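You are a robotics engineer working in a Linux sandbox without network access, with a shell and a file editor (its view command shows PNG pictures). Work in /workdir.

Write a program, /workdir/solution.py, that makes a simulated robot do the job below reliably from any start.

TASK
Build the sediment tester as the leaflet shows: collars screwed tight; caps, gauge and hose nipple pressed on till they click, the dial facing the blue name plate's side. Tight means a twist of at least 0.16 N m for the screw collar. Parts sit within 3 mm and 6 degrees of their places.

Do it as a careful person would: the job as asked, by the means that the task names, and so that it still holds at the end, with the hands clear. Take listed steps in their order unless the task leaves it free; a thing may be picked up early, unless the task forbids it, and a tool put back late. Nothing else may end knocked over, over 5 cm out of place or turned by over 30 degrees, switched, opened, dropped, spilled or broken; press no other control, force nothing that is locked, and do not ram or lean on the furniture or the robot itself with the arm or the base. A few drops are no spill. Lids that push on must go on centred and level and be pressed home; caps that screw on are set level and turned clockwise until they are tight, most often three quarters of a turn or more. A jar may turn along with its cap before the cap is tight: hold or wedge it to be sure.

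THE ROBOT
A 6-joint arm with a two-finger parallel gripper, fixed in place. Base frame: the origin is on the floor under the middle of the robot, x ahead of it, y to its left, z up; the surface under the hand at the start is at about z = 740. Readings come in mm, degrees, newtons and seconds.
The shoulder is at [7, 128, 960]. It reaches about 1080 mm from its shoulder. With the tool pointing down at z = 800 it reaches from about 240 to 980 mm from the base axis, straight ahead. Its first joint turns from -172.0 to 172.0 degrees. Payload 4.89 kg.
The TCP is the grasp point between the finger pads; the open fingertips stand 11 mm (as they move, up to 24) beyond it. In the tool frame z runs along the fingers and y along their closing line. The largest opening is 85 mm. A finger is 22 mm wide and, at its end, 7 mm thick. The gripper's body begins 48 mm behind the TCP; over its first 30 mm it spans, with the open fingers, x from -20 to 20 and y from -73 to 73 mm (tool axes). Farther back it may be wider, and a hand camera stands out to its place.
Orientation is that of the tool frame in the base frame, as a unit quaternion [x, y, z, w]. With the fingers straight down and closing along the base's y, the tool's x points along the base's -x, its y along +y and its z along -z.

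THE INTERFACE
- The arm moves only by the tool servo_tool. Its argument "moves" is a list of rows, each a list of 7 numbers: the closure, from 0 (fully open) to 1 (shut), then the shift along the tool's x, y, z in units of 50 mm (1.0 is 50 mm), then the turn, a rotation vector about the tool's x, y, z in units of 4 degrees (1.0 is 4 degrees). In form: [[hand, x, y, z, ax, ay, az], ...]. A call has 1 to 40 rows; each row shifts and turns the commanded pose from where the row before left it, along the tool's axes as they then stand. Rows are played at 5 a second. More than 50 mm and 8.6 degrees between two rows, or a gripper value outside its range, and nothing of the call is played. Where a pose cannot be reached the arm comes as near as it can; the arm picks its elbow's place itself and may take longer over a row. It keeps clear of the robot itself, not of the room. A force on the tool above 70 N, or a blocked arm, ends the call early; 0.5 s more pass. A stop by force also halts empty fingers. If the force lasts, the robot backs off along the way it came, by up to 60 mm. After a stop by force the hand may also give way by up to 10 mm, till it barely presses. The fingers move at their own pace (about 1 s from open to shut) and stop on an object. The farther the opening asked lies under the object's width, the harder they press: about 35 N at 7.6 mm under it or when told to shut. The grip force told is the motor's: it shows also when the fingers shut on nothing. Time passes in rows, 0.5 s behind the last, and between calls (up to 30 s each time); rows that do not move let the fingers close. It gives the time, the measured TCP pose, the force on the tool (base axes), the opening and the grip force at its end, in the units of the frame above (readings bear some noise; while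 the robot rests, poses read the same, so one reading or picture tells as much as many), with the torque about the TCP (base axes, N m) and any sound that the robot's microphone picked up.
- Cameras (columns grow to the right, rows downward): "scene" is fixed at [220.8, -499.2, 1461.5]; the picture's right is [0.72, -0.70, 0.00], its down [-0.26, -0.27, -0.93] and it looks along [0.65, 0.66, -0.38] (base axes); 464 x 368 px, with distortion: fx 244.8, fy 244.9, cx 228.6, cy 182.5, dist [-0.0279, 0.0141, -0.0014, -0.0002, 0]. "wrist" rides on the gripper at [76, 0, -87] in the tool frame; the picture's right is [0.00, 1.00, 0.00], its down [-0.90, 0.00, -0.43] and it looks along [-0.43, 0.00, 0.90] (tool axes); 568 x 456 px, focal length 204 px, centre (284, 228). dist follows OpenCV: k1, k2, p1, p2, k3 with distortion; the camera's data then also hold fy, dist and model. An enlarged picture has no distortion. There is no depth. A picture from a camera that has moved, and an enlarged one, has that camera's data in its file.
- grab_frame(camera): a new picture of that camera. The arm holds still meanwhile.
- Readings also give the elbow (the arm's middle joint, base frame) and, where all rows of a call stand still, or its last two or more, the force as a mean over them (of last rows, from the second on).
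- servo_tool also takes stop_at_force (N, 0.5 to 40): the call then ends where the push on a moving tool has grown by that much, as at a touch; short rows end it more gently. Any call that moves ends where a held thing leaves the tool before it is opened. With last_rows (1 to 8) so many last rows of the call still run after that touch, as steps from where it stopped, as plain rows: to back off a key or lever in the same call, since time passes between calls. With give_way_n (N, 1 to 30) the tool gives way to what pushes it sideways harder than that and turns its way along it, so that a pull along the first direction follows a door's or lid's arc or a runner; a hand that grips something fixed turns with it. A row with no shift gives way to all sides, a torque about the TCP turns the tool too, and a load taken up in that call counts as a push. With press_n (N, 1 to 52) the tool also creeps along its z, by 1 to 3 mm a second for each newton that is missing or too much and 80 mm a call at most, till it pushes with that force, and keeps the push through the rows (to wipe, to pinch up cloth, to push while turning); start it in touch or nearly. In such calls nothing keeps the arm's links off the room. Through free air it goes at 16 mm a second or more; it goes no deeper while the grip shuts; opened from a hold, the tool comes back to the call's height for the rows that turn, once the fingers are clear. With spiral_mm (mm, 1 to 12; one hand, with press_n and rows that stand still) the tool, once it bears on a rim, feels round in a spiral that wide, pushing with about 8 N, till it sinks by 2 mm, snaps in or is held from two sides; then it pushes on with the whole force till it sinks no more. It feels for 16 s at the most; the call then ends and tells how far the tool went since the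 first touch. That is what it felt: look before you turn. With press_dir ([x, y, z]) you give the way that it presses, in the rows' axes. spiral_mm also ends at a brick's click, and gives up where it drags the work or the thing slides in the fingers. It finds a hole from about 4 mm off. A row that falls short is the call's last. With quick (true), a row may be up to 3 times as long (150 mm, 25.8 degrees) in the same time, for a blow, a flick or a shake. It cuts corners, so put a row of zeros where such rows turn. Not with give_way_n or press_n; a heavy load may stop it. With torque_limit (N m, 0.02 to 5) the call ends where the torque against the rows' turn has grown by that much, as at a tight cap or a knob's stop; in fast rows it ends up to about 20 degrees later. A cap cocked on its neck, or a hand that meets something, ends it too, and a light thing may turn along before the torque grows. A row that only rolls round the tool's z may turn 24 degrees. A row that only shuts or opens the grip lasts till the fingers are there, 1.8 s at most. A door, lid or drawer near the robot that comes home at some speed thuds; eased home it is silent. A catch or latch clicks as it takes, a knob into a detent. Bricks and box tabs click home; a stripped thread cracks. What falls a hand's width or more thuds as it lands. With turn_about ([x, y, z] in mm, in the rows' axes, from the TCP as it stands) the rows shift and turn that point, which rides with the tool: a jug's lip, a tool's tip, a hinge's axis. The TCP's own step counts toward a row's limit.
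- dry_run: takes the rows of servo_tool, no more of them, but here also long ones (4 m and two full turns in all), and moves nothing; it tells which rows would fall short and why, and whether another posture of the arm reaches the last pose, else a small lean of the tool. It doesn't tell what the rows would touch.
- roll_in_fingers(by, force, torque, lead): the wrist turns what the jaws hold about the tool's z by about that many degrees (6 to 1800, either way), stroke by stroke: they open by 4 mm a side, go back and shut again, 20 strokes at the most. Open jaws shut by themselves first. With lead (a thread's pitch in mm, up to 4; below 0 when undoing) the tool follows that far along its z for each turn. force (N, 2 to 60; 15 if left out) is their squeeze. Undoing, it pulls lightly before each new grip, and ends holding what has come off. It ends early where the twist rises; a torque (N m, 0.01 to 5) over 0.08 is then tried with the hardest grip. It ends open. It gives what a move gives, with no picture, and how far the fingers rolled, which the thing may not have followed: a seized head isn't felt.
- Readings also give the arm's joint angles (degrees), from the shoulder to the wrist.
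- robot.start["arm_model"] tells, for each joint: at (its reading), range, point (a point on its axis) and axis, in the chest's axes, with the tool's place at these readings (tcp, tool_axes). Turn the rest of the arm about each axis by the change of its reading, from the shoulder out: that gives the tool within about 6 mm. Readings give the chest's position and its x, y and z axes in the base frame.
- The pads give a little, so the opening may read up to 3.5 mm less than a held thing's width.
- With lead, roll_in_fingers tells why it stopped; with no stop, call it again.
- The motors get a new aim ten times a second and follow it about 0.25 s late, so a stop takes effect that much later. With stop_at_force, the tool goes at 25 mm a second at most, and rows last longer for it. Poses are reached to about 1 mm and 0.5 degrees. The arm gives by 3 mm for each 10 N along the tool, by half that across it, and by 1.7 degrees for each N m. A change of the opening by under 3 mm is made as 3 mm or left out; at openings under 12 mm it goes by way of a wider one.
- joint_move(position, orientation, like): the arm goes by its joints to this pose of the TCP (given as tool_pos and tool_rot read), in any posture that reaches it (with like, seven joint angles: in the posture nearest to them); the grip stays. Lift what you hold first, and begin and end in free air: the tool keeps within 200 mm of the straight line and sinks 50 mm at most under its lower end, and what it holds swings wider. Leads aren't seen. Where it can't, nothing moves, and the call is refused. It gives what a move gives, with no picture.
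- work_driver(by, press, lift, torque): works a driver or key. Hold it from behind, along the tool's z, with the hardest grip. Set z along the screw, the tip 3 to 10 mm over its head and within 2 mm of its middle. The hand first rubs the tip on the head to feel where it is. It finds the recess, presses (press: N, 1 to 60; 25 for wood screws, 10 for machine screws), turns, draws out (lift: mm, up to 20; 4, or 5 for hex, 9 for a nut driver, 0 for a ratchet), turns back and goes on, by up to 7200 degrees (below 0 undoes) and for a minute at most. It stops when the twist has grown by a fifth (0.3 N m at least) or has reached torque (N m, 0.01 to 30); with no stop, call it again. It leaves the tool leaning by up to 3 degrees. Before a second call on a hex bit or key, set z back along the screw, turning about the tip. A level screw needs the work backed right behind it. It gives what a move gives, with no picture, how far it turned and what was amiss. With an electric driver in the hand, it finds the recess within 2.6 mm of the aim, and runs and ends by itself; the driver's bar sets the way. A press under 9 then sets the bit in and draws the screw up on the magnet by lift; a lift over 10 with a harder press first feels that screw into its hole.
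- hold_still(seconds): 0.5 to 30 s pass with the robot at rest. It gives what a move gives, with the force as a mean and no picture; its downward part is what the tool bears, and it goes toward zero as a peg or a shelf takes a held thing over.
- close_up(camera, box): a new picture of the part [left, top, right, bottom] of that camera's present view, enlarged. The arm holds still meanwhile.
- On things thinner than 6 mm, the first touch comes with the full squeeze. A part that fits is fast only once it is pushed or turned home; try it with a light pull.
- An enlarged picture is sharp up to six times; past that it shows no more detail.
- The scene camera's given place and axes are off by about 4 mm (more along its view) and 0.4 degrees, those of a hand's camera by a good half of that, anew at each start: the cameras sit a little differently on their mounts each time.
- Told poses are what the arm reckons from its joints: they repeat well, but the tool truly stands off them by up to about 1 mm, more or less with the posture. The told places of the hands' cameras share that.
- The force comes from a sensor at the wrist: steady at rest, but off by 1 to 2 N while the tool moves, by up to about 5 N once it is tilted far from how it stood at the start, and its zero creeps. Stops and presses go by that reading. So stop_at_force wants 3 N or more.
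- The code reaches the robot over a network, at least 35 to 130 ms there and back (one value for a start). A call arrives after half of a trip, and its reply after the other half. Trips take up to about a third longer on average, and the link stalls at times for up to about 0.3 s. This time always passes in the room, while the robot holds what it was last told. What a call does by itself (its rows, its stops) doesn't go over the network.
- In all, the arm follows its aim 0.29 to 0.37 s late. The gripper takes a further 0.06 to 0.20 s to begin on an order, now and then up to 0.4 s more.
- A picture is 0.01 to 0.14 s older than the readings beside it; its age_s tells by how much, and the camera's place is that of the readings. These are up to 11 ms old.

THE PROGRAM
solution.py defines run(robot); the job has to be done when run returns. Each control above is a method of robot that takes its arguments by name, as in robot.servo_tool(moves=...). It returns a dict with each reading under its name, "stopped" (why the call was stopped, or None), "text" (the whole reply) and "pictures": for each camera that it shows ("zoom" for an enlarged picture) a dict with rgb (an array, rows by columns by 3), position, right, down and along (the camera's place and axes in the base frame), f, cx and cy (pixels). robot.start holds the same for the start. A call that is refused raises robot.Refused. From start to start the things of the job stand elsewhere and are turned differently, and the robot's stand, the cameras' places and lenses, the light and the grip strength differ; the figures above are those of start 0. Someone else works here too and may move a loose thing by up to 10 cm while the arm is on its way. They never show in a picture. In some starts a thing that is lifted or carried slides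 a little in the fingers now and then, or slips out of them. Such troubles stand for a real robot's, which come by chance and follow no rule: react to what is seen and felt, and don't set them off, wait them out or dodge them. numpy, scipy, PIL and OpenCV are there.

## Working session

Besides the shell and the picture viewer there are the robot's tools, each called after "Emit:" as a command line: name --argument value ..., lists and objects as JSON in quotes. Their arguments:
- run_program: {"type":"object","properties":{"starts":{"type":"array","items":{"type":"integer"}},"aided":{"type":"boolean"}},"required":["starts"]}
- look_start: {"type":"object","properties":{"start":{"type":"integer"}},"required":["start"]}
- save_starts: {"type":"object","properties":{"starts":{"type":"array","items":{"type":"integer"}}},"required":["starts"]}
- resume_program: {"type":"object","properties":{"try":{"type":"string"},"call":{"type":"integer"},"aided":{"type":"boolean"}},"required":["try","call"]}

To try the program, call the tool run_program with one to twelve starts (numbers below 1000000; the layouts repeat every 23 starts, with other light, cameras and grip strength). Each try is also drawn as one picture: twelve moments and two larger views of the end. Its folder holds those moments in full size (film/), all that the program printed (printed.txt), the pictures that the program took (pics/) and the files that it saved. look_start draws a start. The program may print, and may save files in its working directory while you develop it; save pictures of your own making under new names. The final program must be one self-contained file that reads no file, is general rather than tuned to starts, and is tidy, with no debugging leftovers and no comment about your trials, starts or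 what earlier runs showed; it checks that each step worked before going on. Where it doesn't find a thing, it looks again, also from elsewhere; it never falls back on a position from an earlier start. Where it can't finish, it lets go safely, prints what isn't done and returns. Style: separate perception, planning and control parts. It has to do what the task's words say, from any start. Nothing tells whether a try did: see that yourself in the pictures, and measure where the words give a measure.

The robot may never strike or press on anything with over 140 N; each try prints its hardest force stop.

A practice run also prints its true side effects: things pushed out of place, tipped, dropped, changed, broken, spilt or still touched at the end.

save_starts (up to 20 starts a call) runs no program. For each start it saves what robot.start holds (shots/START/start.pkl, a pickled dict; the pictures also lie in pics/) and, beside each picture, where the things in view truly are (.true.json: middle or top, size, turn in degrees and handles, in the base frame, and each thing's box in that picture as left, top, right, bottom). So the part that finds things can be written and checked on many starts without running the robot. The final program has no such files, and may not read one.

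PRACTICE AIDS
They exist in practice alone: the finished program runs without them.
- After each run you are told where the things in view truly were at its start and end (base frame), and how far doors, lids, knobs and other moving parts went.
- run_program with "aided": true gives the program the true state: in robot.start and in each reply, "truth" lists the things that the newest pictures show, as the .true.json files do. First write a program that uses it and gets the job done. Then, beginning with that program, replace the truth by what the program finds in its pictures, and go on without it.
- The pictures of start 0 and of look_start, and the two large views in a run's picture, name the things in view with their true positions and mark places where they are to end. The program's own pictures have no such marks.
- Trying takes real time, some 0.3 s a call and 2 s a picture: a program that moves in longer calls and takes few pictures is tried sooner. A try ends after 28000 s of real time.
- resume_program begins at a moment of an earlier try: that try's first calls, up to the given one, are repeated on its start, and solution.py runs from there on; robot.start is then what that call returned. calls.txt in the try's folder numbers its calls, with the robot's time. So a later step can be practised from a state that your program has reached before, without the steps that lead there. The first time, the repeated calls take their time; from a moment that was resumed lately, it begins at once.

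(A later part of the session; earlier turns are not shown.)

```bash
cd /workdir && cat src/30*.py
```

```text
def camera_error(views, model, pose):
    """The error of the camera's told pose, from views of one upright thing; with the thing's place and the misfit."""
    sights = []
    for view in views:
        fit = fit_model([view], model, slide_to_edges(view, model, pose, 9)[0], np.array([9, 9, 9, 0.01, 0.01, 0.01]))
        if fit.support > 0.6:
            sights.append((view.pose, carry(inverse(view.pose), fit.pose[:3, 3])))

    def error_of(x):
        return frame(x[:3], Rotation.from_rotvec(x[3:6], degrees=True).as_matrix())

    def misfits(x):
        gaps = [x[:3] / 3, x[3:6] / 0.3, x[9:] / 0.003]
        for camera, seen in sights:
            gap = carry(inverse(camera @ error_of(x)), pose[:3, 3] + x[6:9]) - seen * (1 + x[9])
            gaps.append(gap @ with_axis((0, 0, 0), seen)[:3, :3] / (0.12, 0.12, 0.45))
        return np.concatenate(gaps)

    if len(sights) < max(6, len(views) - 1):
        return np.eye(4), pose, np.inf
    found = least_squares(misfits, np.zeros(10), x_scale="jac")
    return error_of(found.x), shifted(pose, found.x[6:9]), float(np.sqrt(np.mean(found.fun ** 2)))


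def edge_support(view, model, pose, blockers=()):
    """The pixels and normals of a model's edges in a picture, and how clearly each shows there, from 0 to 1."""
    points, normals = visible_edges(view, model, pose, blockers)
    pixels = view.project(carry(pose, points))
    if len(points) < 5:
        return pixels, normals, np.zeros(len(points))
    gap, strength = match_edges(view, pixels, normals, 2.0)
    return pixels, normals, strength / (strength + 2) * np.exp(-(gap / 1.5) ** 2)


def edge_merit(view, model, pose, blockers=()):
    """How clearly the picture shows the model's edges, from 0 to 1."""
    support = edge_support(view, model, pose, blockers)[2]
    return float(support.sum()) / max(len(support), 15)


def outline(view, points, margin=0.0):
    """The mask of the picture's part that a convex thing covers, with a margin in mm."""
    mask = np.zeros(view.rgb.shape[:2], np.uint8)
    if (carry(inverse(view.pose), points)[:, 2] > 20).all():
        hull = cv2.convexHull(np.round(view.project(points)).astype(np.int32))
        cv2.fillConvexPoly(mask, hull, 1)
        cv2.polylines(mask, [hull], True, 1, max(1, int(2 * margin * view.scale(points.mean(0)))))
    return mask > 0


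def find_rectangles(view, length, width, z, count=3):
    """The likeliest poses of a rectangle that lies level at a height."""
    cell, side = 2.5, 480
    tone = cv2.GaussianBlur(np.sqrt(view.rgb.astype(np.float32).mean(2) + 10) * 22, (0, 0), 0.8)
    tone[view.covered] = np.nan
    centre = view.at_height(view.size / 2, z)
    lens = np.array([[view.f, 0, view.centre[0]], [0, view.f, view.centre[1]], [0, 0, 1]]) @ inverse(view.pose)[:3]
    halves = [int(round(size / cell / 2)) for size in (length, width)]
    found = []
    for yaw in range(0, 180, 2):
        plane = frame(centre) @ turn(Z, yaw) @ frame((-cell * side / 2, -cell * side / 2, 0))
        to_picture = lens @ plane[:, [0, 1, 3]] * [cell, cell, 1]
        level = cv2.warpPerspective(tone, to_picture, (side, side), flags=cv2.INTER_LINEAR | cv2.WARP_INVERSE_MAP,
                                    borderValue=np.nan)
        slopes = [np.nan_to_num(np.abs(cv2.Sobel(level, cv2.CV_32F, dx, 1 - dx, scale=1 / 8))) for dx in (1, 0)]
        merit = 1.0
        for axis in (0, 1):
            edge = np.maximum(slopes[axis] - 2 * slopes[1 - axis], 0)
            run = 2 * halves[1 - axis]
            edge = cv2.blur(edge / (edge + 2), (run, 1) if axis else (1, run)) + 0.02
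            merit = merit * np.roll(edge, halves[axis], 1 - axis) * np.roll(edge, -halves[axis], 1 - axis)
        row, col = np.unravel_index(merit.argmax(), merit.shape)
        found.append((merit[row, col], plane @ frame((cell * col, cell * row, 0))))
    poses = []
    for _, pose in sorted(found, key=lambda f: -f[0]):
        if len(poses) < count and all(norm(pose[:3, 3] - other[:3, 3]) > 15 for other in poses):
            poses.append(pose)
    return poses


def silhouette(view, things, margin=0.0):
    """The mask of the picture's part that things cover, with a margin in mm."""
    mask = np.zeros(view.rgb.shape[:2], bool)
    for thing in things:
        for block in thing.blocks:
            mask |= outline(view, block.corners(), margin)
    return mask


HUES = ("green", "blue", "amber")


def colour_masks(rgb, grey):
    """Which of the colours are of each named sort, given the bench's grey."""
    r, g, b = np.moveaxis((rgb + 6) / (grey + 6), -1, 0)
    masks = {"green": (g > 1.35 * r) & (g > 1.25 * b), "blue": (b > 1.55 * r) & (b > 1.15 * g),
             "amber": (r > 1.35 * b) & (g > 1.2 * b)}
    neutral = ~(masks["green"] | masks["blue"] | masks["amber"])
    return {**masks, "grey": neutral, "white": neutral & (g > 0.9)}


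def bench_grey(view):
    return np.median(view.smooth[~view.covered][::7], 0)


LEVEL_FIT, ROUGH_FIT = np.array([8, 8, 0.5, 0.05, 0.05, 3]), np.array([8, 8, 4, 0.4, 0.4, 3])


def find_fixture(view, kind, scene):
    """A board or the manifold where the view shows it best, with the merit of the match."""
    plate = kind.blocks[0]
    top = 2 * plate.half[2]
    best, best_merit = None, 0.0
    for pose in find_rectangles(view, *(2 * plate.half[:2]), scene.bench + top):
        if any(norm(pose[:2, 3] - other.pose[:2, 3]) < 120 for other in scene.of(*FIXTURES) if other.kind is not kind):
            continue
        pose = fit_model([view], kind.model, shifted(pose, -top * Z), ROUGH_FIT, reach=6).pose
        if kind is MANIFOLD:
            ways = [pose, pose @ turn(Z, 180)]
            colours = [view.sample(view.project(carry(way, NAME_PLATE))) + 6 for way in ways]
            blue = [np.percentile(c[:, 2] / c[:, 0], 70) for c in colours]
            pose, plausible = ways[int(np.argmax(blue))], max(blue) > 1.12 * min(blue)
        else:
            rim = np.array([a + share * (b - a) for a, b in kind.model.lines[:4] for share in np.linspace(0.1, 0.9, 9)])
            inner, outer = (view.sample(view.project(carry(pose, rim * [k, k, 1]))).mean(1) for k in (0.95, 1.35))
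            plausible = np.median(inner / outer) < 0.92
        sides = [edge_merit(view, Model([], [line]), pose) for line in kind.model.lines[:4]]
        merit = np.prod(sides) ** 0.25
        if plausible and merit > best_merit:
            best, best_merit = Thing(kind, with_axis((*pose[:2, 3], scene.bench), Z, pose[:3, 0])), merit
    return best, best_merit


def find_fixtures(view, scene, least):
    """The missing fixtures that the view shows with at least this merit."""
    found = []
    for thing, merit in sorted((find_fixture(view, kind, scene) for kind in scene.missing(FIXTURES)), key=lambda f: -f[1]):
        if merit > least and all(norm(thing.pose[:2, 3] - other.pose[:2, 3]) > 120 for other in found):
            found.append(thing)
    return found


def changes(view, before, motion, height):
    """The mask of what differs from an earlier picture of things that have since made this motion, as the camera has."""
    grid = np.stack(np.meshgrid(*(np.arange(n) for n in view.size)), -1)
    then = np.sqrt(before.sample(before.project(carry(inverse(motion), view.at_height(grid, height)))) + 10)
    now, play = np.sqrt(view.smooth + 10), np.ones((3, 3), np.uint8)
    then *= np.median(now / then)
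    beyond = np.maximum(now - cv2.dilate(then, play), cv2.erode(then, play) - now).max(2)
    mask = cv2.morphologyEx((beyond > 0.5).astype(np.uint8), cv2.MORPH_OPEN, play)
    return cv2.dilate(mask, play, iterations=3) > 0


def explained(view, things, changed=False):
    """The mask of the pixels that show the hand or known things other than boards; the manifold where it is unchanged."""
    manifolds = [thing for thing in things if thing.kind is MANIFOLD]
    parts = [thing for thing in things if thing.kind not in FIXTURES]
    return view.covered | silhouette(view, parts, 4) | (silhouette(view, manifolds, 3) & np.logical_not(changed))


def peaks_of(heap, scale, least):
    """Pixels where an image has its tops, a part's width apart at least; with the heights of these."""
    tops = np.argwhere((heap == cv2.dilate(heap, np.ones((int(30 * scale),) * 2, np.uint8))) & (heap > least))
    return [(top[::-1].astype(float), float(heap[tuple(top)])) for top in tops]


def find_spots(view, scene, changed=False):
    """Where in an overview an unknown part may lie: a patch of a part's hue, or edges of all directions close together.

    Returns (merit, pixel, hue or None) for each spot.
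    """
    unknown, spots = ~explained(view, scene.things, changed), []
    scale = view.scale(view.at_height(view.size / 2, scene.bench))
    masks = colour_masks(view.smooth, scene.grey)
    for hue in HUES:
        mask = cv2.morphologyEx((masks[hue] & unknown).astype(np.uint8), cv2.MORPH_CLOSE, np.ones((int(8 * scale),) * 2, np.uint8))
        _, labels, stats, _ = cv2.connectedComponentsWithStats(mask)
        small = (labels > 0) & (stats[labels, cv2.CC_STAT_AREA] < 7000 * scale ** 2)
        solid = cv2.morphologyEx(small.astype(np.float32), cv2.MORPH_CLOSE, np.ones((int(20 * scale),) * 2, np.uint8))
        spots += [(height, pixel, hue) for pixel, height in peaks_of(cv2.GaussianBlur(solid, (0, 0), 13 * scale), scale, 0.15)]
    heap = np.min([cv2.GaussianBlur(edges * unknown, (0, 0), 13 * scale) for edges in view.edge_maps(0)], 0)
    ring = np.array([r * heading(a) for r in (44, 52) for a in range(0, 360, 10)])
    for pixel, height in peaks_of(heap, scale, 0.004):
        around = view.sample(view.project(view.at_height(pixel, scene.bench + 12) + ring), heap)
        spots.append((height - 1.5 * np.median(around), pixel, None))
    return [spot for spot in spots if spot[0] > 0.003]


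def find_bare_bench(view, scene):
    """Points of the bench that have nothing around them."""
    scale = view.scale(view.at_height(view.size / 2, scene.bench))
    plain = (view.crisp[0] < 2.5) & (np.abs(view.smooth / bench_grey(view) - 1).max(2) < 0.22)
    plain &= ~view.covered & ~silhouette(view, scene.things, 4)
    room = cv2.distanceTransform(np.pad(plain, 1).astype(np.uint8), cv2.DIST_L2, 3)[1:-1, 1:-1]
    stride = int(25 * scale)
    return view.at_height(np.argwhere(room[::stride, ::stride] > 55 * scale)[:, ::-1] * stride, scene.bench)


def on_ray(kind, pose, ray):
    """The pose, shifted sideways till the part's middle lies on a ray (eye, direction)."""
    middle = carry(pose, kind.model.middle)
    return shifted(pose, ray_at(ray, middle[2]) - middle)


def resting_poses(kind, scene, ray):
    """Groups of poses in which a part may rest near a ray: one for each rest on each top, and one for each seat."""
    def yaws(pose):
        return [turn(Z, yaw) for yaw in range(0, 360, 360 if kind.is_round and abs(pose[2, 2]) > 0.999 else 15)]

    groups = []
    for height, top in scene.tops(ray, scene.of(*FIXTURES), plates_only=True):
        rests = kind.rests + ([frame(kind.perch * Z)] if top is PAD_BOARD and kind.perch is not None else [])
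        groups += [[on_ray(kind, frame(height * Z) @ yaw @ rest, ray) for yaw in yaws(rest)] for rest in rests]
    for seat in scene.ready_seats(kind):
        if norm(ray_at(ray, seat.pose[2, 3]) - seat.pose[:3, 3]) < 45:
            groups.append([seat.pose @ yaw for yaw in yaws(seat.pose)])
    return groups


def propped_poses(kind, scene, ray):
    """For each level near a ray, the poses of a part that leans there in any direction."""
    ups = np.linspace(1, 0, 70) if kind is PAD else np.linspace(1, -1, 140)
    axes = [with_axis((0, 0, 0), np.sqrt(1 - up ** 2) * heading(137.5 * i) + up * Z) for i, up in enumerate(ups)]
    poses, levels = [kind.set_down(axis @ inverse(DIAL) if kind is GAUGE else axis) for axis in axes], []
    for height in sorted(height for height, _ in scene.tops(ray, scene.things)):
        if not levels or height > levels[-1] + 25:
            levels.append(height)
    return [[on_ray(kind, shifted(pose, (level + 4) * Z), ray) for pose in poses] for level in levels]


def freedom(thing):
    """How far a fit may move a part that lies so."""
    if thing.propped:
        return np.array([6, 6, 3, 12, 12, 12])
    tilt = 0.3 if abs(thing.pose[2, 2]) > 0.999 else 2.0
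    return np.array([8, 8, 0.5, tilt, tilt, 0.01 if thing.kind.is_round and tilt < 1 else 15])


def blockers_of(things):
    return [(thing.kind.model, thing.pose) for thing in things]


def stem_shows(view, pose, blockers):
    heights = visible_edges(view, STEM, pose, blockers)[0][:, 2]
    return (heights < -7).any() and ((heights > -3) & (heights < -0.1)).any()


def fit_part(views, kind, pose, spread, blockers=(), axes=None, swing=10):
    """A part's pose from a good guess. A gauge's round body leaves open where its stem points, so that is tried out."""
    if kind is not GAUGE:
        return fit_model(views, kind.model, pose, spread, axes, blockers, reach=3, pivot=kind.model.middle).pose
    pose = fit_model(views, GAUGE_BODY, pose, spread, axes, blockers, reach=3, pivot=DIAL[:3, 3]).pose
    if swing < 180 and not any(stem_shows(view, pose, blockers) for view in views):
        return pose
    swung = [pose @ DIAL @ turn(Z, angle) @ inverse(DIAL) for angle in range(-swing, swing + 1, 2)]
    pose = max(swung, key=lambda guess: sum(edge_merit(view, STEM, guess) for view in views))
    return fit_model(views, kind.model, pose, spread, axes, blockers, pivot=DIAL[:3, 3]).pose


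def refit(view, thing, neighbours, reach, spread, swing=10):
    """The pose of a loose part that has been found to within reach."""
    blockers = blockers_of(neighbours)
    pose = slide_to_edges(view, thing.kind.model, thing.pose, reach, blockers, Z, steps=9)[0]
    return fit_part([view], thing.kind, pose, spread, blockers, swing=swing)


def find_standing(views, thing, blockers, reach, sway=0.5, company=()):
    """The pose of a thing that stands in the tester, and how well the first view bears it out.

    company are the things that it stands on or that lie on it; they help to find it.
    """
    model, to_thing = thing.kind.model, inverse(thing.pose)
    whole = model if not company else Model(
        model.solids + [solid.moved(to_thing @ other.pose) for other in company for solid in other.kind.model.solids],
        dots=model.dots)
    spread, pivot = np.array([3, 3, max(0.5, sway / 3), sway, sway, 0.01 if thing.kind.is_round else 10]), thing.kind.top * Z
    fits = [fit_model(views, whole, pose, spread, blockers=blockers, reach=1 + sway, pivot=pivot)
            for pose in (thing.pose, slide_to_edges(views[0], whole, thing.pose, reach, blockers, Z)[0])]
    merits = [edge_merit(views[0], whole, fit.pose, blockers) + 0.005 * fit.dots / len(views) for fit in fits]
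    pose = fits[int(merits[1] > merits[0] + 0.02)].pose
    if company:
        blockers = list(blockers) + blockers_of(company)
        pose = fit_model(views, model, pose, spread * (0.1, 0.1, 1, 1, 1, 1), blockers=blockers, reach=0.5, pivot=pivot).pose
    return pose, max(merits)


# A pad's faint edges say little about how far off it is.
HELD_FIT, FAINT_FIT = np.array([1.5, 1, 0.8, 1, 3, 1.5]), np.array([1.5, 1, 0.08, 1, 3, 1.5])
SLID_FIT = np.array([3, 1, 3, 1.5, 6, 2])


def find_in_hand(view, kind, held):
    """A held part's pose in the tool frame, about where it was or slid and swung between the pads; with its merit."""
    tool, model = view.tool, kind.model
    best = fit_part([view], kind, tool @ held, FAINT_FIT if kind is PAD else HELD_FIT, axes=tool)
    best_merit = edge_merit(view, model, best) + (0.16 if kind is PAD else 0.06)
    pads = frame(15 * Z)
    swung = [tool @ pads @ turn(Y, pitch) @ inverse(pads) @ held for pitch in range(-24, 25, 8)]
    guesses = [slide_to_edges(view, model, pose, 10, normal=tool[:3, 1]) for pose in swung]
    for pose, _ in sorted(guesses, key=lambda guess: -guess[1])[:3]:
        pose = fit_part([view], kind, pose, SLID_FIT, axes=tool)
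        merit = edge_merit(view, model, pose)
        if merit > best_merit:
            best, best_merit = pose, merit
    return inverse(tool) @ best, best_merit


def shows_wrong_face(view, thing, blockers=()):
    """Whether a picture has marks where a part should be plain, or none where it should have some."""
    model, eye = thing.kind.model, carry(inverse(thing.pose), view.eye)
    for face in thing.kind.faces:
        if unit(eye - face.points[0]) @ face.normal > 0.35:
            points = face.points[in_sight(view, model, thing.pose, face.points, blockers)]
            if len(points) > 120:
                marks = view.sample(view.project(carry(thing.pose, points)), dark_marks(view, view.scale(thing.middle), 100))
                return ((marks > 0.06).mean() > 0.02) != face.marked
    return False


def has_room(thing, neighbours, bench):
    """Whether a part can lie there among its neighbours: not in one of them, nor in mid-air if it is propped."""
    skin = thing.kind.model.skin
    skin = carry(thing.pose, skin[skin[:, 2] > -0.1] if thing.tilt < 12 else skin)
    gap = min([skin[:, 2].min() - bench] + [block.distance(skin).min() for other in neighbours for block in other.blocks])
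    twins = [other for other in neighbours if other.kind in PARTS and not other.seat and norm(other.middle - thing.middle) < 13]
    return gap > -4 and (gap < 3.5 or not thing.propped) and not twins


def closedness(view, thing, blockers):
    """How clearly a part's edges show in the directions, and on the sides, where they show least."""
    pixels, normals, support = edge_support(view, thing.kind.model, thing.pose, blockers)
    directions, sides = (np.array([heading(a)[:2] for a in angles]).T for angles in (range(0, 180, 30), range(0, 360, 45)))
    facing, lying = (normals @ directions) ** 8, np.maximum(unit(pixels - view.project(thing.middle)) @ sides, 0) ** 6
    by_direction = support @ facing / (facing.sum(0) + 0.5)
    by_side = (support @ lying + 0.15) / (lying.sum(0) + 0.5)
    return float(np.sqrt(by_direction.min() * np.sort(by_side)[:3].mean()))


def likeness(view, thing, neighbours, grey):
    """How well a picture bears out a part: by its colour, its faces, its edges, its dots and the lack of edges round it."""
    model, blockers, scale = thing.kind.model, blockers_of(neighbours), view.scale(thing.middle)
    skin = model.skin[::1 + len(model.skin) // 400]
    skin = carry(thing.pose, skin[in_sight(view, model, thing.pose, skin, blockers)])
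    if len(skin) < 25 or colour_masks(view.sample(view.project(skin)), grey)[thing.kind.colour].mean() < 0.4:
        return 0.0
    if shows_wrong_face(view, thing, blockers):
        return 0.0
    around = silhouette(view, [thing], 10) & ~silhouette(view, [thing], 3) & ~explained(view, neighbours)
    merit = closedness(view, thing, blockers) - 0.5 * (view.crisp[0][around] > 3).sum() / max(around.sum(), 100)
    if len(model.dots):
        merit += 0.004 * (np.abs(match_dots(view, model, thing.pose, find_dots(view, scale))[2]) < 0.4 * scale).sum()
    return max(merit, 0.0)


def identify(view, ray, kinds, scene, propped=False):
    """The few parts, at rest or else propped, that best explain a picture near a ray; as (merit, thing), best first."""
    finds = []
    for kind in kinds:
        guesses = []
        for poses in (propped_poses if propped else resting_poses)(kind, scene, ray):
            slid = [slide_to_edges(view, kind.model, pose, 20 if kind.colour in HUES else 27, normal=Z) for pose in poses]
            guesses += sorted(slid, key=lambda guess: -guess[1])[:(6 if propped else 1 if kind is GAUGE else 3)]
        for pose, merit in guesses:
            if merit > max(0.75 * max(guess[1] for guess in guesses), 0.2):
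                thing = Thing(kind, pose, propped)
                neighbours = scene.near(thing.middle)
                thing.pose = refit(view, thing, neighbours, 3.5, freedom(thing), swing=180)
                if propped or has_room(thing, neighbours, scene.bench):
                    finds.append((likeness(view, thing, neighbours, scene.grey) * (1.15 if scene.is_perched(thing) else 1), thing))
    best = []
    for merit, thing in sorted(finds, key=lambda find: -find[0]):
        if merit > 0.1 and not any(thing.kind is other.kind and norm(thing.middle - other.middle) < 3
                                   and angle_between(thing.pose[:3, 2], other.pose[:3, 2]) < 8 for _, other in best):
            best.append((merit, thing))
    return best[:4]


def cross_check(things, first, second, scene):
    """Fits guesses from a first picture to a second one too. Returns those that can be, as (merit, thing)."""
    finds = []
    for guess in things:
        kind, thing = guess.kind, Thing(guess.kind, guess.pose, guess.propped)
        if thing.propped:
            depths = np.arange(-36.0, 37.0)[:, None] * unit(thing.middle - first.eye)
            thing.pose = best_shift(second, kind.model, thing.pose, depths, 2.0)[0]
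        neighbours = scene.near(thing.middle)
        thing.pose = fit_part([first, second], kind, thing.pose, freedom(thing), blockers_of(neighbours), swing=180)
        if kind is PAD and thing.tilt > 90:
            thing.pose = thing.pose @ frame(kind.top * Z) @ turn(X, 180)
        if has_room(thing, neighbours, scene.bench):
            merit = np.sqrt(np.prod([likeness(view, thing, neighbours, scene.grey) for view in (first, second)]))
            finds.append((merit * (0.88 if thing.propped else 1), thing))
    return finds


class Scene:
    """What is known of the bench: its height and colour, points where it is bare, the things on it and the seats."""

    def __init__(self):
        self.bench, self.grey, self.bare = BENCH_HEIGHT, None, np.zeros((0, 3))
        self.things, self.seats = [], []

    def add(self, thing):
        """Notes a part, with the pedestal under it if it is a pad in its place on the board."""
        self.things.append(thing)
        if thing.kind is PAD and self.is_perched(thing) and all(norm(p.top - thing.middle) > 25 for p in self.of(PEDESTAL)):
            self.things.append(Thing(PEDESTAL, thing.pose))

    def is_perched(self, thing):
        perch = thing.kind.perch
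        return perch is not None and thing.tilt < 3 and abs(thing.pose[2, 3] - self.bench - BOARD_TOP - perch) < 2.5

    def move_fixture(self, fixture, pose):
        """Notes that a board or the manifold has been moved, with all that is on it."""
        pose = pose if pose[:3, 0] @ fixture.pose[:3, 0] > 0 else pose @ turn(Z, 180)
        change, plate = pose @ inverse(fixture.pose), fixture.blocks[0]
        riders = {thing for thing in self.things + [seat.site for seat in self.seats]
                  if plate.distance(np.array([*thing.middle[:2], plate.pose[2, 3]])) < 0}
        for thing in riders:
            thing.pose = change @ thing.pose

    def note_seated(self):
        """Gives each seat that is ready the loose part that sits in it."""
        for thing in self.loose(*PARTS):
            for seat in self.ready_seats(thing.kind):
                if seat.holds(thing):
                    thing.seat, seat.stack[thing.kind] = seat, thing

    @property
    def open_seats(self):
        return [seat for seat in self.seats if not seat.done]

    def ready_seats(self, *kinds):
        return [seat for seat in self.seats if seat.kind in kinds and seat.is_ready]

    def of(self, *kinds):
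        return [thing for thing in self.things if thing.kind in kinds]

    def loose(self, *kinds):
        return [thing for thing in self.of(*kinds) if thing.seat is None]

    def missing(self, kinds=PARTS, besides=()):
        return [kind for kind in kinds if sum(thing.kind is kind for thing in [*self.things, *besides]) < kind.count]

    def near(self, point, without=()):
        """The things that may hide, or show beside, something at a point."""
        return [thing for thing in self.things
                if thing not in without and min(block.distance(point) for block in thing.blocks) < 70]

    def tops(self, ray, things, plates_only=False):
        """The bench and the level tops of things that a part on a ray may lie on, as (height, kind)."""
        tops, covered = [], False
        for thing in things:
            for block in thing.blocks[:1 if plates_only else None]:
                if abs(block.pose[2, 2]) > 0.99:
                    middle, height = block.pose[2, 3], block.pose[2, 3] + block.half[-1]
                    tall = Block(block.pose, [*block.half[:-1], 1000], block.is_round)
                    tops += [(height, thing.kind)] * bool(tall.distance(ray_at(ray, height + 10)) < 12)
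                    covered |= thing.kind in FIXTURES and middle < self.bench + 12 and tall.distance(ray_at(ray, middle)) < -20
        return tops + [(self.bench, None)] * (not covered or not tops)
```

```bash
cd /workdir && cat src/40*.py src/50*.py
```

```text
# =============================================================================
# Planning
# =============================================================================

class Linkage:
    """The arm's shape: a swivel, two long links in one plane and a wrist that is set off from that plane."""

    ROLL_LIMIT, LEAN_LIMIT = 168.0, 62.0

    def __init__(self, start):
        model = start["arm_model"]
        base, shoulder, _, elbow, knuckle, bend, flange = np.array(model["point"], float)
        side, bend_axis = np.array(model["axis"], float)[[1, 5]]
        wrist = bend + bend_axis * ((flange - bend) @ bend_axis)
        self.base = base + start["chest position"]
        self.reach = norm(np.cross(elbow - shoulder, side)) + norm(np.cross(knuckle - elbow, side)) - 9
        self.offset, self.link, self.hand = (bend - base) @ side, norm(wrist - bend), norm(model["tcp"] - wrist)

    def posture(self, tools):
        """For tool poses: the last joint's roll, the span of the long links, and the middles of the wrist's housings."""
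        x, z = tools[..., :3, 0], tools[..., :3, 2]
        wrist = tools[..., :3, 3] - self.hand * z
        dx, dy, _ = np.moveaxis(wrist - self.base, -1, 0)
        swivel = np.arctan2(dy, dx) - np.arcsin(self.offset / np.maximum(np.hypot(dx, dy), self.offset))
        side = np.stack([-np.sin(swivel), np.cos(swivel), 0 * swivel], -1)
        back = unit(np.cross(side, z))
        knuckle = wrist + self.link * back
        forearm_end = knuckle - self.offset * side
        roll = np.degrees(np.arctan2((np.cross(back, x) * z).sum(-1), (back * x).sum(-1)))
        return roll, np.linalg.norm(forearm_end - self.base, axis=-1), np.stack([knuckle, forearm_end], -2)

    def roll(self, tool):
        return float(self.posture(tool)[0])

    def rolled(self, tool, roll):
        """The tool, turned about its z till the last joint has this angle."""
        return tool @ turn(Z, roll - self.roll(tool))

    def within_reach(self, tool):
        """The tool, drawn in toward the base as far as the arm needs."""
        for _ in range(4):
            excess = self.posture(tool)[1] - self.reach
            if excess > 0:
                tool = shifted(tool, 1.1 * excess * unit(flat(self.base - tool[:3, 3])))
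        return tool

    def strain(self, tools):
        """How awkward tool poses are for the arm; infinite where it cannot take them."""
        roll, span, _ = self.posture(tools)
        lean = np.degrees(np.arccos(np.clip(-tools[..., 2, 2], -1, 1)))
        cost = (lean / 28) ** 2 + 0.5 * (roll / self.ROLL_LIMIT) ** 2 + (np.maximum(span - self.reach + 40, 0) / 28) ** 2
        able = (span < self.reach) & (span > 0.3 * self.reach) & (np.abs(roll) < self.ROLL_LIMIT) & (lean < self.LEAN_LIMIT)
        return np.where(able, cost, np.inf)


class Room:
    """What the hand has to keep clear of: the bench, the things on it, and whatever stands beyond them.

    Beyond the ground between the robot and the known things, the hand keeps inside a bowl that widens upward.
    """

    CELL, CELLS, FAR = 6.0, 440, 30.0
    BOWL_SLOPE, BOWL_DEPTH, HOUSING = 0.55, 290.0, 62.0

    def __init__(self, linkage, bench, things, without=None):
        self.linkage, self.bench = linkage, bench
        self.blocks = [block for thing in things if thing is not without for block in thing.blocks]
        ground = np.zeros((self.CELLS, self.CELLS), np.uint8)
        for thing in things:
            hull = cv2.convexHull(self.cells(np.vstack([carry(thing.pose, thing.kind.model.skin), linkage.base])))
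            cv2.fillConvexPoly(ground, hull, 1)
            cv2.polylines(ground, [hull], True, 1, int((30 if thing.kind in FIXTURES or thing.seat else 90) / self.CELL))
        ground = cv2.morphologyEx(ground, cv2.MORPH_CLOSE, cv2.getStructuringElement(cv2.MORPH_ELLIPSE, (21, 21)))
        beyond = np.minimum(cv2.distanceTransform(1 - ground, cv2.DIST_L2, 5), self.CELLS) * self.CELL
        self.bowl = np.minimum(beyond / self.BOWL_SLOPE, self.BOWL_DEPTH) + bench

    def cells(self, points):
        return np.clip(np.round(points[..., :2] / self.CELL) + self.CELLS // 2, 0, self.CELLS - 1).astype(np.int32)

    def gaps(self, points, floor, far):
        """The least distance to a floor or a thing for each set of points (sets by points by 3), up to far."""
        gaps = np.minimum((points[..., 2] - floor).min(1), far)
        low, high = points.min((0, 1)), points.max((0, 1))
        for block in self.blocks:
            middle, size = block.pose[:3, 3], block.extent + far
            if (middle + size > low).all() and (middle - size < high).all():
                near = np.nonzero((np.abs(points - middle) < size).all(-1))
                np.minimum.at(gaps, near[0], block.distance(points[near]))
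        return gaps

    def clearance(self, tools, opening, load=None, spacing=4.0):
        """The least distance to anything for each tool pose; load are the tool-frame points of what is held."""
        tools = np.asarray(tools)
        skin = hand_skin(int(round(opening)), spacing)
        skin = skin if load is None else np.vstack([skin, load])
        points = skin @ tools[:, :3, :3].transpose(0, 2, 1) + tools[:, None, :3, 3]
        cells = self.cells(points)
        housings = self.gaps(self.linkage.posture(tools)[2], self.bench, self.FAR + self.HOUSING) - self.HOUSING
        return np.minimum(self.gaps(points, self.bowl[cells[..., 1], cells[..., 0]], self.FAR), housings)

    def route(self, start, goal, opening, load=None):
        """Poses that lead from start to goal, over whatever lies between."""
        linkage = self.linkage
        rolls = linkage.roll(start), linkage.roll(goal)
        count = int(max(norm(goal[:3, 3] - start[:3, 3]) / 40, abs(rolls[1] - rolls[0]) / 7.5,
                        norm(rotation_between(start, goal)) / 7.5)) + 1
        polar = np.array([(bearing(p), norm(p[:2]), p[2]) for p in (start[:3, 3] - linkage.base, goal[:3, 3] - linkage.base)])
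        line = []
        for share in np.linspace(0, 1, count + 1):
            angle, radius, height = (1 - share, share) @ polar
            tool = with_axis(linkage.base + radius * heading(angle) + height * Z, (1 - share) * start[:3, 2] + share * goal[:3, 2])
            line.append(linkage.rolled(tool, np.interp(share, (0, 1), rolls)))
        ends = self.clearance([start, goal], opening, load, 8.0)
        best, best_slack = None, -np.inf
        for height in np.arange(min(start[2, 3], goal[2, 3]), self.bench + self.BOWL_DEPTH + 80, 20):
            raised = [linkage.within_reach(shifted(pose, max(height - pose[2, 3], 0) * Z)) for pose in line]
            path = [start] + raised + [goal]
            checks = np.array([a + share * (b - a) for a, b in zip(path, path[1:])
                               for share in np.linspace(0, 1, int(norm(b[:3, 3] - a[:3, 3]) / 20) + 2)[1:]])
            wanted = np.full(len(checks), 22.0)
            for end, gap in zip((start, goal), ends):
                turned = np.linalg.norm(checks[:, :3, :3] - end[:3, :3], axis=(1, 2))
                away = np.linalg.norm(checks[:, :2, 3] - end[:2, 3], axis=1) + 50 * turned
                wanted = np.minimum(wanted, min(gap, 10) - 1 + 0.6 * away)
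            slack = (self.clearance(checks, opening, load, 8.0) - wanted).min()
            if slack > best_slack:
                best, best_slack = path, slack
            if slack >= 0:
                break
        return [b for a, b in zip(best, best[1:]) if np.abs(b - a).max() > 1e-3] or [goal]

    def viewpoint(self, tools, near, opening, load=None):
        """Of the tool poses, the one that is free and handiest coming from the pose near; None if there is none."""
        tools = np.array(tools)
        cost = self.linkage.strain(tools) + np.abs(self.linkage.posture(tools)[0] - self.linkage.roll(near)) / 60
        for index in np.argsort(cost):
            if np.isfinite(cost[index]) and self.clearance(tools[[index]], opening, load, 8.0)[0] > 15:
                return tools[index]
        return None


class Holds:
    """The ways to hold a kind of part: its poses in the tool frame, with the grips and costs of these holds."""

    def __init__(self, kind):
        self.kind = kind
        self.grips, tools, costs = zip(*((grip, *tool) for grip in kind.grips for tool in grip.tools()))
        self.inverses, self.poses, self.costs = np.array(tools), np.linalg.inv(tools), np.array(costs)

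    def fits_hand(self, index):
        """Whether the part stays off all but the finger pads."""
        skin = carry(self.inverses[index], hand_skin(int(round(self.grips[index].width)) + 3, 4.0))
        return all(block.distance(skin).min() > 0.3 for block in self.kind.blocks)


holds_of = functools.lru_cache(maxsize=None)(Holds)


class Places:
    """Poses in which a part may be left, with their costs. It comes down into them from rise mm above.

    seat is the seat that they lie at, if any; final tells whether the part is to stay there.
    """

    def __init__(self, poses, costs, rise, seat=None, final=False):
        self.poses, self.costs, self.rise, self.seat, self.final = np.array(poses), np.array(costs, float), rise, seat, final


class Stop:
    """A tool pose at which a part is taken or left, with the opening to use there and its cost."""

    def __init__(self, tool, opening, cost):
        self.tool, self.opening, self.cost = tool, opening, cost


class Transfer:
    """A plan to move a thing: its pose in the tool frame, the grip, and the stops where it is taken and left."""

    def __init__(self, thing, places, held, grip, take, leave, cost):
        self.thing, self.places, self.held, self.grip = thing, places, held, grip
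        self.take, self.leave, self.cost = take, leave, cost


STAND_OFF, LIFT, HOVER = 50.0, 25.0, 14.0


def backed(tool, distance=STAND_OFF):
    return tool @ frame((0, 0, -distance))


def stop_costs(linkage, tools, rise):
    """How awkward tool poses are, with the way up from them; a camera below the hand sees badly."""
    strain = np.maximum(linkage.strain(tools), linkage.strain(tools + frame(rise * Z) - np.eye(4)))
    return strain + 4 * np.maximum(-tools[..., 2, 0], 0)


def best_stop(room, tools, costs, width, rise, ceiling):
    """The cheapest of the tool poses where the open hand can come and go and the shut one can rise."""
    order = [i for i in np.argsort(costs) if costs[i] < ceiling]
    best, tries = None, 6
    for index, rough in zip(order, room.clearance(tools[order], width + 4, spacing=12.0) if order else []):
        tool = tools[index]
        if rough < 0.8 or costs[index] + 3 / min(rough, 10) >= ceiling or not tries:
            continue
        tries -= best is not None
        shut = room.clearance([shifted(tool, up * Z) for up in (0, rise / 3, 2 * rise / 3, rise)], width).min()
        for play in (14, 9, 5) if shut > 0.8 else ():
            gap = min(shut, room.clearance([backed(tool, back) for back in (0, 15, 32, STAND_OFF)], width + play).min())
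            cost = costs[index] + 3 / min(gap, 10) + 5 / play if gap > 0.8 else np.inf
            if cost < ceiling:
                best, ceiling = Stop(tool, width + play, cost), cost
            if gap >= min(shut, 10):
                break
    return best


def plan_leave(room, held, width, places, ceiling=40.0):
    """The cheapest stop at which a part that is held so can be left in one of the places; or None."""
    tools = places.poses @ inverse(held)
    return best_stop(room, tools, stop_costs(room.linkage, tools, places.rise) + places.costs, width, places.rise, ceiling)


def plan_transfer(room, thing, places, ceiling=25.0):
    """The cheapest way to bring a thing into one of the places; or None."""
    holds, linkage = holds_of(thing.kind), room.linkage
    starts = thing.pose @ thing.kind.spins
    steep = -np.cos(np.radians(linkage.LEAN_LIMIT))
    usable = np.nonzero(((starts[:, 2, :3] @ holds.inverses[:, :3, 2].T).min(0) < steep)
                        & ((places.poses[:, 2, :3] @ holds.inverses[:, :3, 2].T).min(0) < steep))[0]
    takes = starts @ holds.inverses[usable, None]
    take_costs = stop_costs(linkage, takes, LIFT)
    leave_costs = (stop_costs(linkage, places.poses @ holds.inverses[usable, None], places.rise) + places.costs).min(1)
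    least = 3 / 10 + 5 / 14
    bounds = holds.costs[usable] + take_costs.min(1) + leave_costs + 2 * least
    best, tries = None, 12
    for i in np.argsort(bounds):
        index, width = usable[i], holds.grips[usable[i]].width
        if bounds[i] >= ceiling - 0.3 or not tries:
            break
        left = ceiling - holds.costs[index]
        take = best_stop(room, takes[i], take_costs[i], width, LIFT, left - leave_costs[i] - least)
        if take and holds.fits_hand(index):
            tries -= best is not None
            leave = plan_leave(room, holds.poses[index], width, places, left - take.cost)
            if leave:
                ceiling = holds.costs[index] + take.cost + leave.cost
                best = Transfer(thing, places, holds.poses[index], holds.grips[index], take, leave, ceiling)
    return best


class Planner:
    """Chooses the next move toward filling a seat."""

    def __init__(self, scene, linkage):
        self.scene, self.linkage = scene, linkage

    def room(self, without=None):
        return Room(self.linkage, self.scene.bench, self.scene.things, without)

    @staticmethod
    def seat_places(seat):
        """The seat itself; a gauge may go in somewhat askew, as it is turned true before it is pressed home."""
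        pose = shifted(seat.pose, PAD_DROP * (seat.kind is PAD) * Z)
        angles = np.array([0, -10, 10, -20, 20]) if seat.kind is GAUGE else np.arange(0, 360, 15)
        costs = np.abs(angles) / 10 * (seat.kind is GAUGE)
        return Places([pose @ turn(Z, angle) for angle in angles], costs, seat.fitting.clear + HOVER, seat, True)

    def port_places(self, seat, thing):
        """The port with the gauge facing wrong, in those ways from which it can be taken again and set right."""
        room, final = self.room(thing), self.seat_places(seat)
        poses = [seat.pose @ turn(Z, angle) for angle in range(45, 360, 45)]
        onward = [(pose, plan_transfer(room, Thing(GAUGE, pose), final)) for pose in poses]
        onward = [(pose, transfer.cost) for pose, transfer in onward if transfer]
        return Places(*zip(*onward), final.rise, seat) if onward else None

    def bench_places(self, thing, most_tilt):
        """Free spots of the bench, with the part as upright as it will lie and its head toward the robot."""
        scene, base = self.scene, self.linkage.base
        rests = [rest for rest in thing.kind.rests if angle_between(rest[:3, 2], Z) < most_tilt]
        others = [block for other in scene.things if other is not thing for block in other.blocks]
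        spots = np.array([(x, y, scene.bench) for x, y, _ in scene.bare]).reshape(-1, 3)
        gaps = np.min([block.distance(spots + 10 * Z) for block in others], 0)
        costs = (np.linalg.norm(spots - thing.middle, axis=1) / 200 + np.abs(np.linalg.norm(spots - base, axis=1) - 650) / 100
                 + 150 / np.clip(gaps, 1, 150))
        chosen = []
        for i in np.argsort(costs):
            if len(chosen) < 3 and gaps[i] > 60 and all(norm(spots[i] - spots[j]) > 70 for j in chosen):
                chosen.append(i)
        poses, pose_costs = [], []
        for i, rest, yaw in itertools.product(chosen, rests, range(0, 360, 20)):
            pose = turn(Z, yaw) @ rest
            pose = shifted(pose, spots[i] - flat(carry(pose, thing.kind.model.middle)))
            cost = costs[i] - costs[chosen[0]] + angle_between(pose[:3, 2], Z) / 30 + 2 * pose[:3, 2] @ unit(flat(spots[i] - base))
            poses += list(pose @ thing.kind.spins[::2])
            pose_costs += [cost + 2] * len(thing.kind.spins[::2])
        return Places(poses, pose_costs, LIFT) if poses else None

    def next_transfer(self, seat):
        """A move of a loose part into the seat, or else to where it can be taken better; or None."""
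        loose = [thing for thing in self.scene.of(seat.kind) if thing.seat is None]
        loose.sort(key=lambda thing: norm(thing.middle - seat.pose[:3, 3]))
        stages = [lambda thing: self.seat_places(seat), lambda thing: seat.kind is GAUGE and self.port_places(seat, thing),
                  lambda thing: self.bench_places(thing, thing.tilt - 30), lambda thing: self.bench_places(thing, thing.tilt + 30)]
        for stage, thing in itertools.product(stages, loose):
            places = stage(thing)
            transfer = places and plan_transfer(self.room(thing), thing, places)
            if transfer:
                return transfer
        return None


# =============================================================================
# Control
# =============================================================================

class Trouble(Exception):
    """A step did not work out."""


class Arm:
    """Moves the tool along paths given in the base frame and keeps the latest readings."""

    def __init__(self, robot):
        self.robot = robot
        self.closure, self.clicks = 0.0, 0
        self.note(robot.start)
        self.aim = self.pose.copy()

    def note(self, reply):
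        self.reply = reply
        self.pose = frame(reply["tool_pos"], Rotation.from_quat(reply["tool_rot"]).as_matrix())
        self.opening, self.squeeze = float(reply["grip_width"]), float(reply["finger_force"])
        self.force = np.array(reply.get("mean force", reply["wrist_force"]), float)
        self.twist = -float(np.dot(reply["wrist_torque"], self.pose[:3, 2]))
        self.clicks += any(sound in reply["text"].lower() for sound in ("heard: snap", "heard: click"))
        return reply

    @property
    def position(self):
        return self.pose[:3, 3]

    @property
    def holds(self):
        """Whether the fingers have met something on their way to the opening asked."""
        return self.squeeze > 0.8 and self.opening > 3

    def rows_along(self, path, step, swing):
        """Rows that lead through the path's poses, each with the aim that it leaves."""
        rows, aim = [], self.aim
        for goal in path:
            start, spin = aim, rotation_between(aim, goal)
            count = max(1, int(np.ceil(max(norm(goal[:3, 3] - start[:3, 3]) / step, norm(spin) / swing) - 1e-6)))
            for i in range(1, count + 1):
                next_pose = blend(start, goal, i / count)
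                shift = np.round(carry(inverse(aim), next_pose[:3, 3]), 1)
                spin = np.round(rotation_between(aim, next_pose), 1)
                aim = aim @ frame(shift, Rotation.from_rotvec(spin, degrees=True).as_matrix())
                rows.append(([self.closure, *map(float, shift / 50), *map(float, spin / 4)], aim))
        return rows

    def follow(self, path, step=40.0, swing=7.5, rest=1, **options):
        """Goes through the poses, step mm and swing degrees a row at most. Returns whether it got to the end."""
        rows = self.rows_along(path, step, swing)
        rows += [([self.closure] + [0.0] * 6, rows[-1][1])] * rest
        for first in range(0, len(rows), 40):
            batch = rows[first:first + 40]
            reply = self.note(self.robot.servo_tool(moves=[row for row, _ in batch], **options))
            self.aim = batch[-1][1]
            short = bool(reply["stopped"]) or "out of reach" in reply["text"]
            if short or "press_n" in options:
                self.aim = self.pose.copy()
                return not short
        return True

    def ask_opening(self, opening):
        """Sets the opening that the fingers go to during the next move."""
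        self.closure = float(np.clip(1 - opening / 85.0, 0, 1))

    def grip(self, opening):
        self.ask_opening(opening)
        self.note(self.robot.servo_tool(moves=[[self.closure] + [0.0] * 6] * 2))

    def rest(self, seconds=0.5):
        self.note(self.robot.hold_still(seconds=seconds))

    def settle(self, goal, point, tolerance=0.2):
        """Sets the tool down on its goal again and again till the tool-frame point lies right sideways."""
        misses = []
        for attempt in range(14):
            miss = carry(self.pose, point) - carry(goal, point)
            if norm(miss[:2]) < tolerance * (1 + 0.08 * attempt) and abs(miss[2]) < 0.8:
                return
            misses.append(carry(self.pose, point) - carry(self.aim, point))
            aim = shifted(goal, -np.sum(misses, 0) / (len(misses) + 0.5))
            if not self.follow([shifted(aim, 2 * heading(137 * attempt) + 2 * Z), aim], rest=0):
                return

    def touch(self, shift, force=4.0, step=1.2):
        """Moves slowly by the shift. Returns whether something stopped the tool on the way."""
        return not self.follow([shifted(self.aim, shift)], step=step, stop_at_force=force)


class Camera:
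    """The wrist camera, with the error of its told pose taken out."""

    def __init__(self, robot, arm):
        self.robot, self.arm = robot, arm
        picture = robot.start["pictures"]["wrist"]
        self.f, self.centre = picture["f"], np.array([picture["cx"], picture["cy"]])
        self.size = np.array(picture["rgb"].shape[1::-1], float)
        self.mount = inverse(arm.pose) @ self.told_pose(picture)
        self.sightings = 1
        self.error = np.eye(4)

    @staticmethod
    def told_pose(picture):
        axes = np.column_stack([picture["right"], picture["down"], picture["along"]])
        return frame(picture["position"], Rotation.from_matrix(axes).as_matrix())

    def view(self, point=None, width=None):
        """A new picture: the whole view, or one enlarged to show so many mm around a point."""
        if point is None:
            picture = self.robot.grab_frame(camera="wrist")["pictures"]["wrist"]
        else:
            local = carry(inverse(self.arm.pose @ self.mount @ self.error), point)
            depth = max(local[2], 20.0)
            off_axis = np.hypot(1, norm(local[:2]) / depth)
            half = self.size / 2 / np.clip(self.size[1] * depth / (self.f * width * off_axis), 1, 6)
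            middle = np.clip(self.centre + self.f * local[:2] / depth, half, self.size - half)
            box = [float(c) for c in (*(middle - half), *(middle + half))]
            picture = self.robot.close_up(camera="wrist", box=box)["pictures"]["zoom"]
        told = self.told_pose(picture)
        self.sightings += 1
        self.mount = blend(self.mount, inverse(self.arm.pose) @ told, 1 / self.sightings)
        pose = placed(told, (told[:3, 3] + carry(self.arm.pose, self.mount[:3, 3])) / 2)
        return View(picture["rgb"], pose @ self.error, picture["f"], picture["cx"], picture["cy"],
                    pose @ inverse(self.mount), self.arm.opening)

    def facing(self, tool, point, distance, slant):
        """The tool, shifted to have a point so far from the camera, slant degrees from its z toward the fingers."""
        sight = np.array([-np.sin(np.radians(slant)), 0, np.cos(np.radians(slant))])
        return placed(tool, point - tool[:3, :3] @ (self.mount[:3, 3] + distance * sight))


class Pilot:
    """Takes the hand, with what it carries, round the things on the bench."""

    def __init__(self, robot, scene):
        self.scene, self.linkage = scene, Linkage(robot.start)
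        self.arm = Arm(robot)
        self.camera = Camera(robot, self.arm)
        self.carried, self.held = None, None

    @property
    def load(self):
        return None if self.carried is None else carry(self.held, self.carried.kind.model.skin[::5])

    def room(self, without=None):
        return Room(self.linkage, self.scene.bench, self.scene.things, without or self.carried)

    def check_hold(self):
        if self.carried is not None and not self.arm.holds:
            raise Trouble("it is not in the fingers")

    def move(self, path, **options):
        """Follows a path that has to be free."""
        arrived = self.arm.follow(path, **options)
        self.check_hold()
        if not arrived:
            raise Trouble("a move ended early (%s)" % (self.arm.reply["stopped"] or "out of reach"))

    def go(self, tool, opening=None):
        """Takes the tool through free air to a pose, with the fingers going to an opening on the way."""
        arm = self.arm
        if opening is not None:
            arm.ask_opening(opening)
        self.move(self.room().route(arm.aim, tool, max(arm.opening, opening or 0), self.load), rest=2)
        if norm(arm.position - tool[:3, 3]) > 1.3 or norm(rotation_between(arm.pose, tool)) > 0.9:
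            arm.aim = arm.pose.copy()

    def go_to_see(self, point, distance, slants, yaws=range(0, 360, 15), lean=0.0):
        """Opens the hand and brings the camera to see a point, at the first slant to be had. Returns whether it could."""
        room = self.room()
        for slant in slants:
            tools = [self.camera.facing(tool_down(point, yaw, lean), point, distance, slant) for yaw in yaws]
            tool = room.viewpoint(tools, self.arm.aim, 85)
            if tool is not None:
                self.go(tool, 85)
                return True
        return False

    def go_past(self, point, tool):
        """Brings the camera to see a point past the held part, the hand turned as tool is. Returns whether it could."""
        room = self.room()
        for distance, slant in itertools.product(range(150, 351, 25), (0, 8, -8)):
            pose = room.viewpoint([self.camera.facing(tool, point, distance, slant)], tool, self.arm.opening, self.load)
            if pose is not None:
                self.go(pose)
                return True
        return False
```

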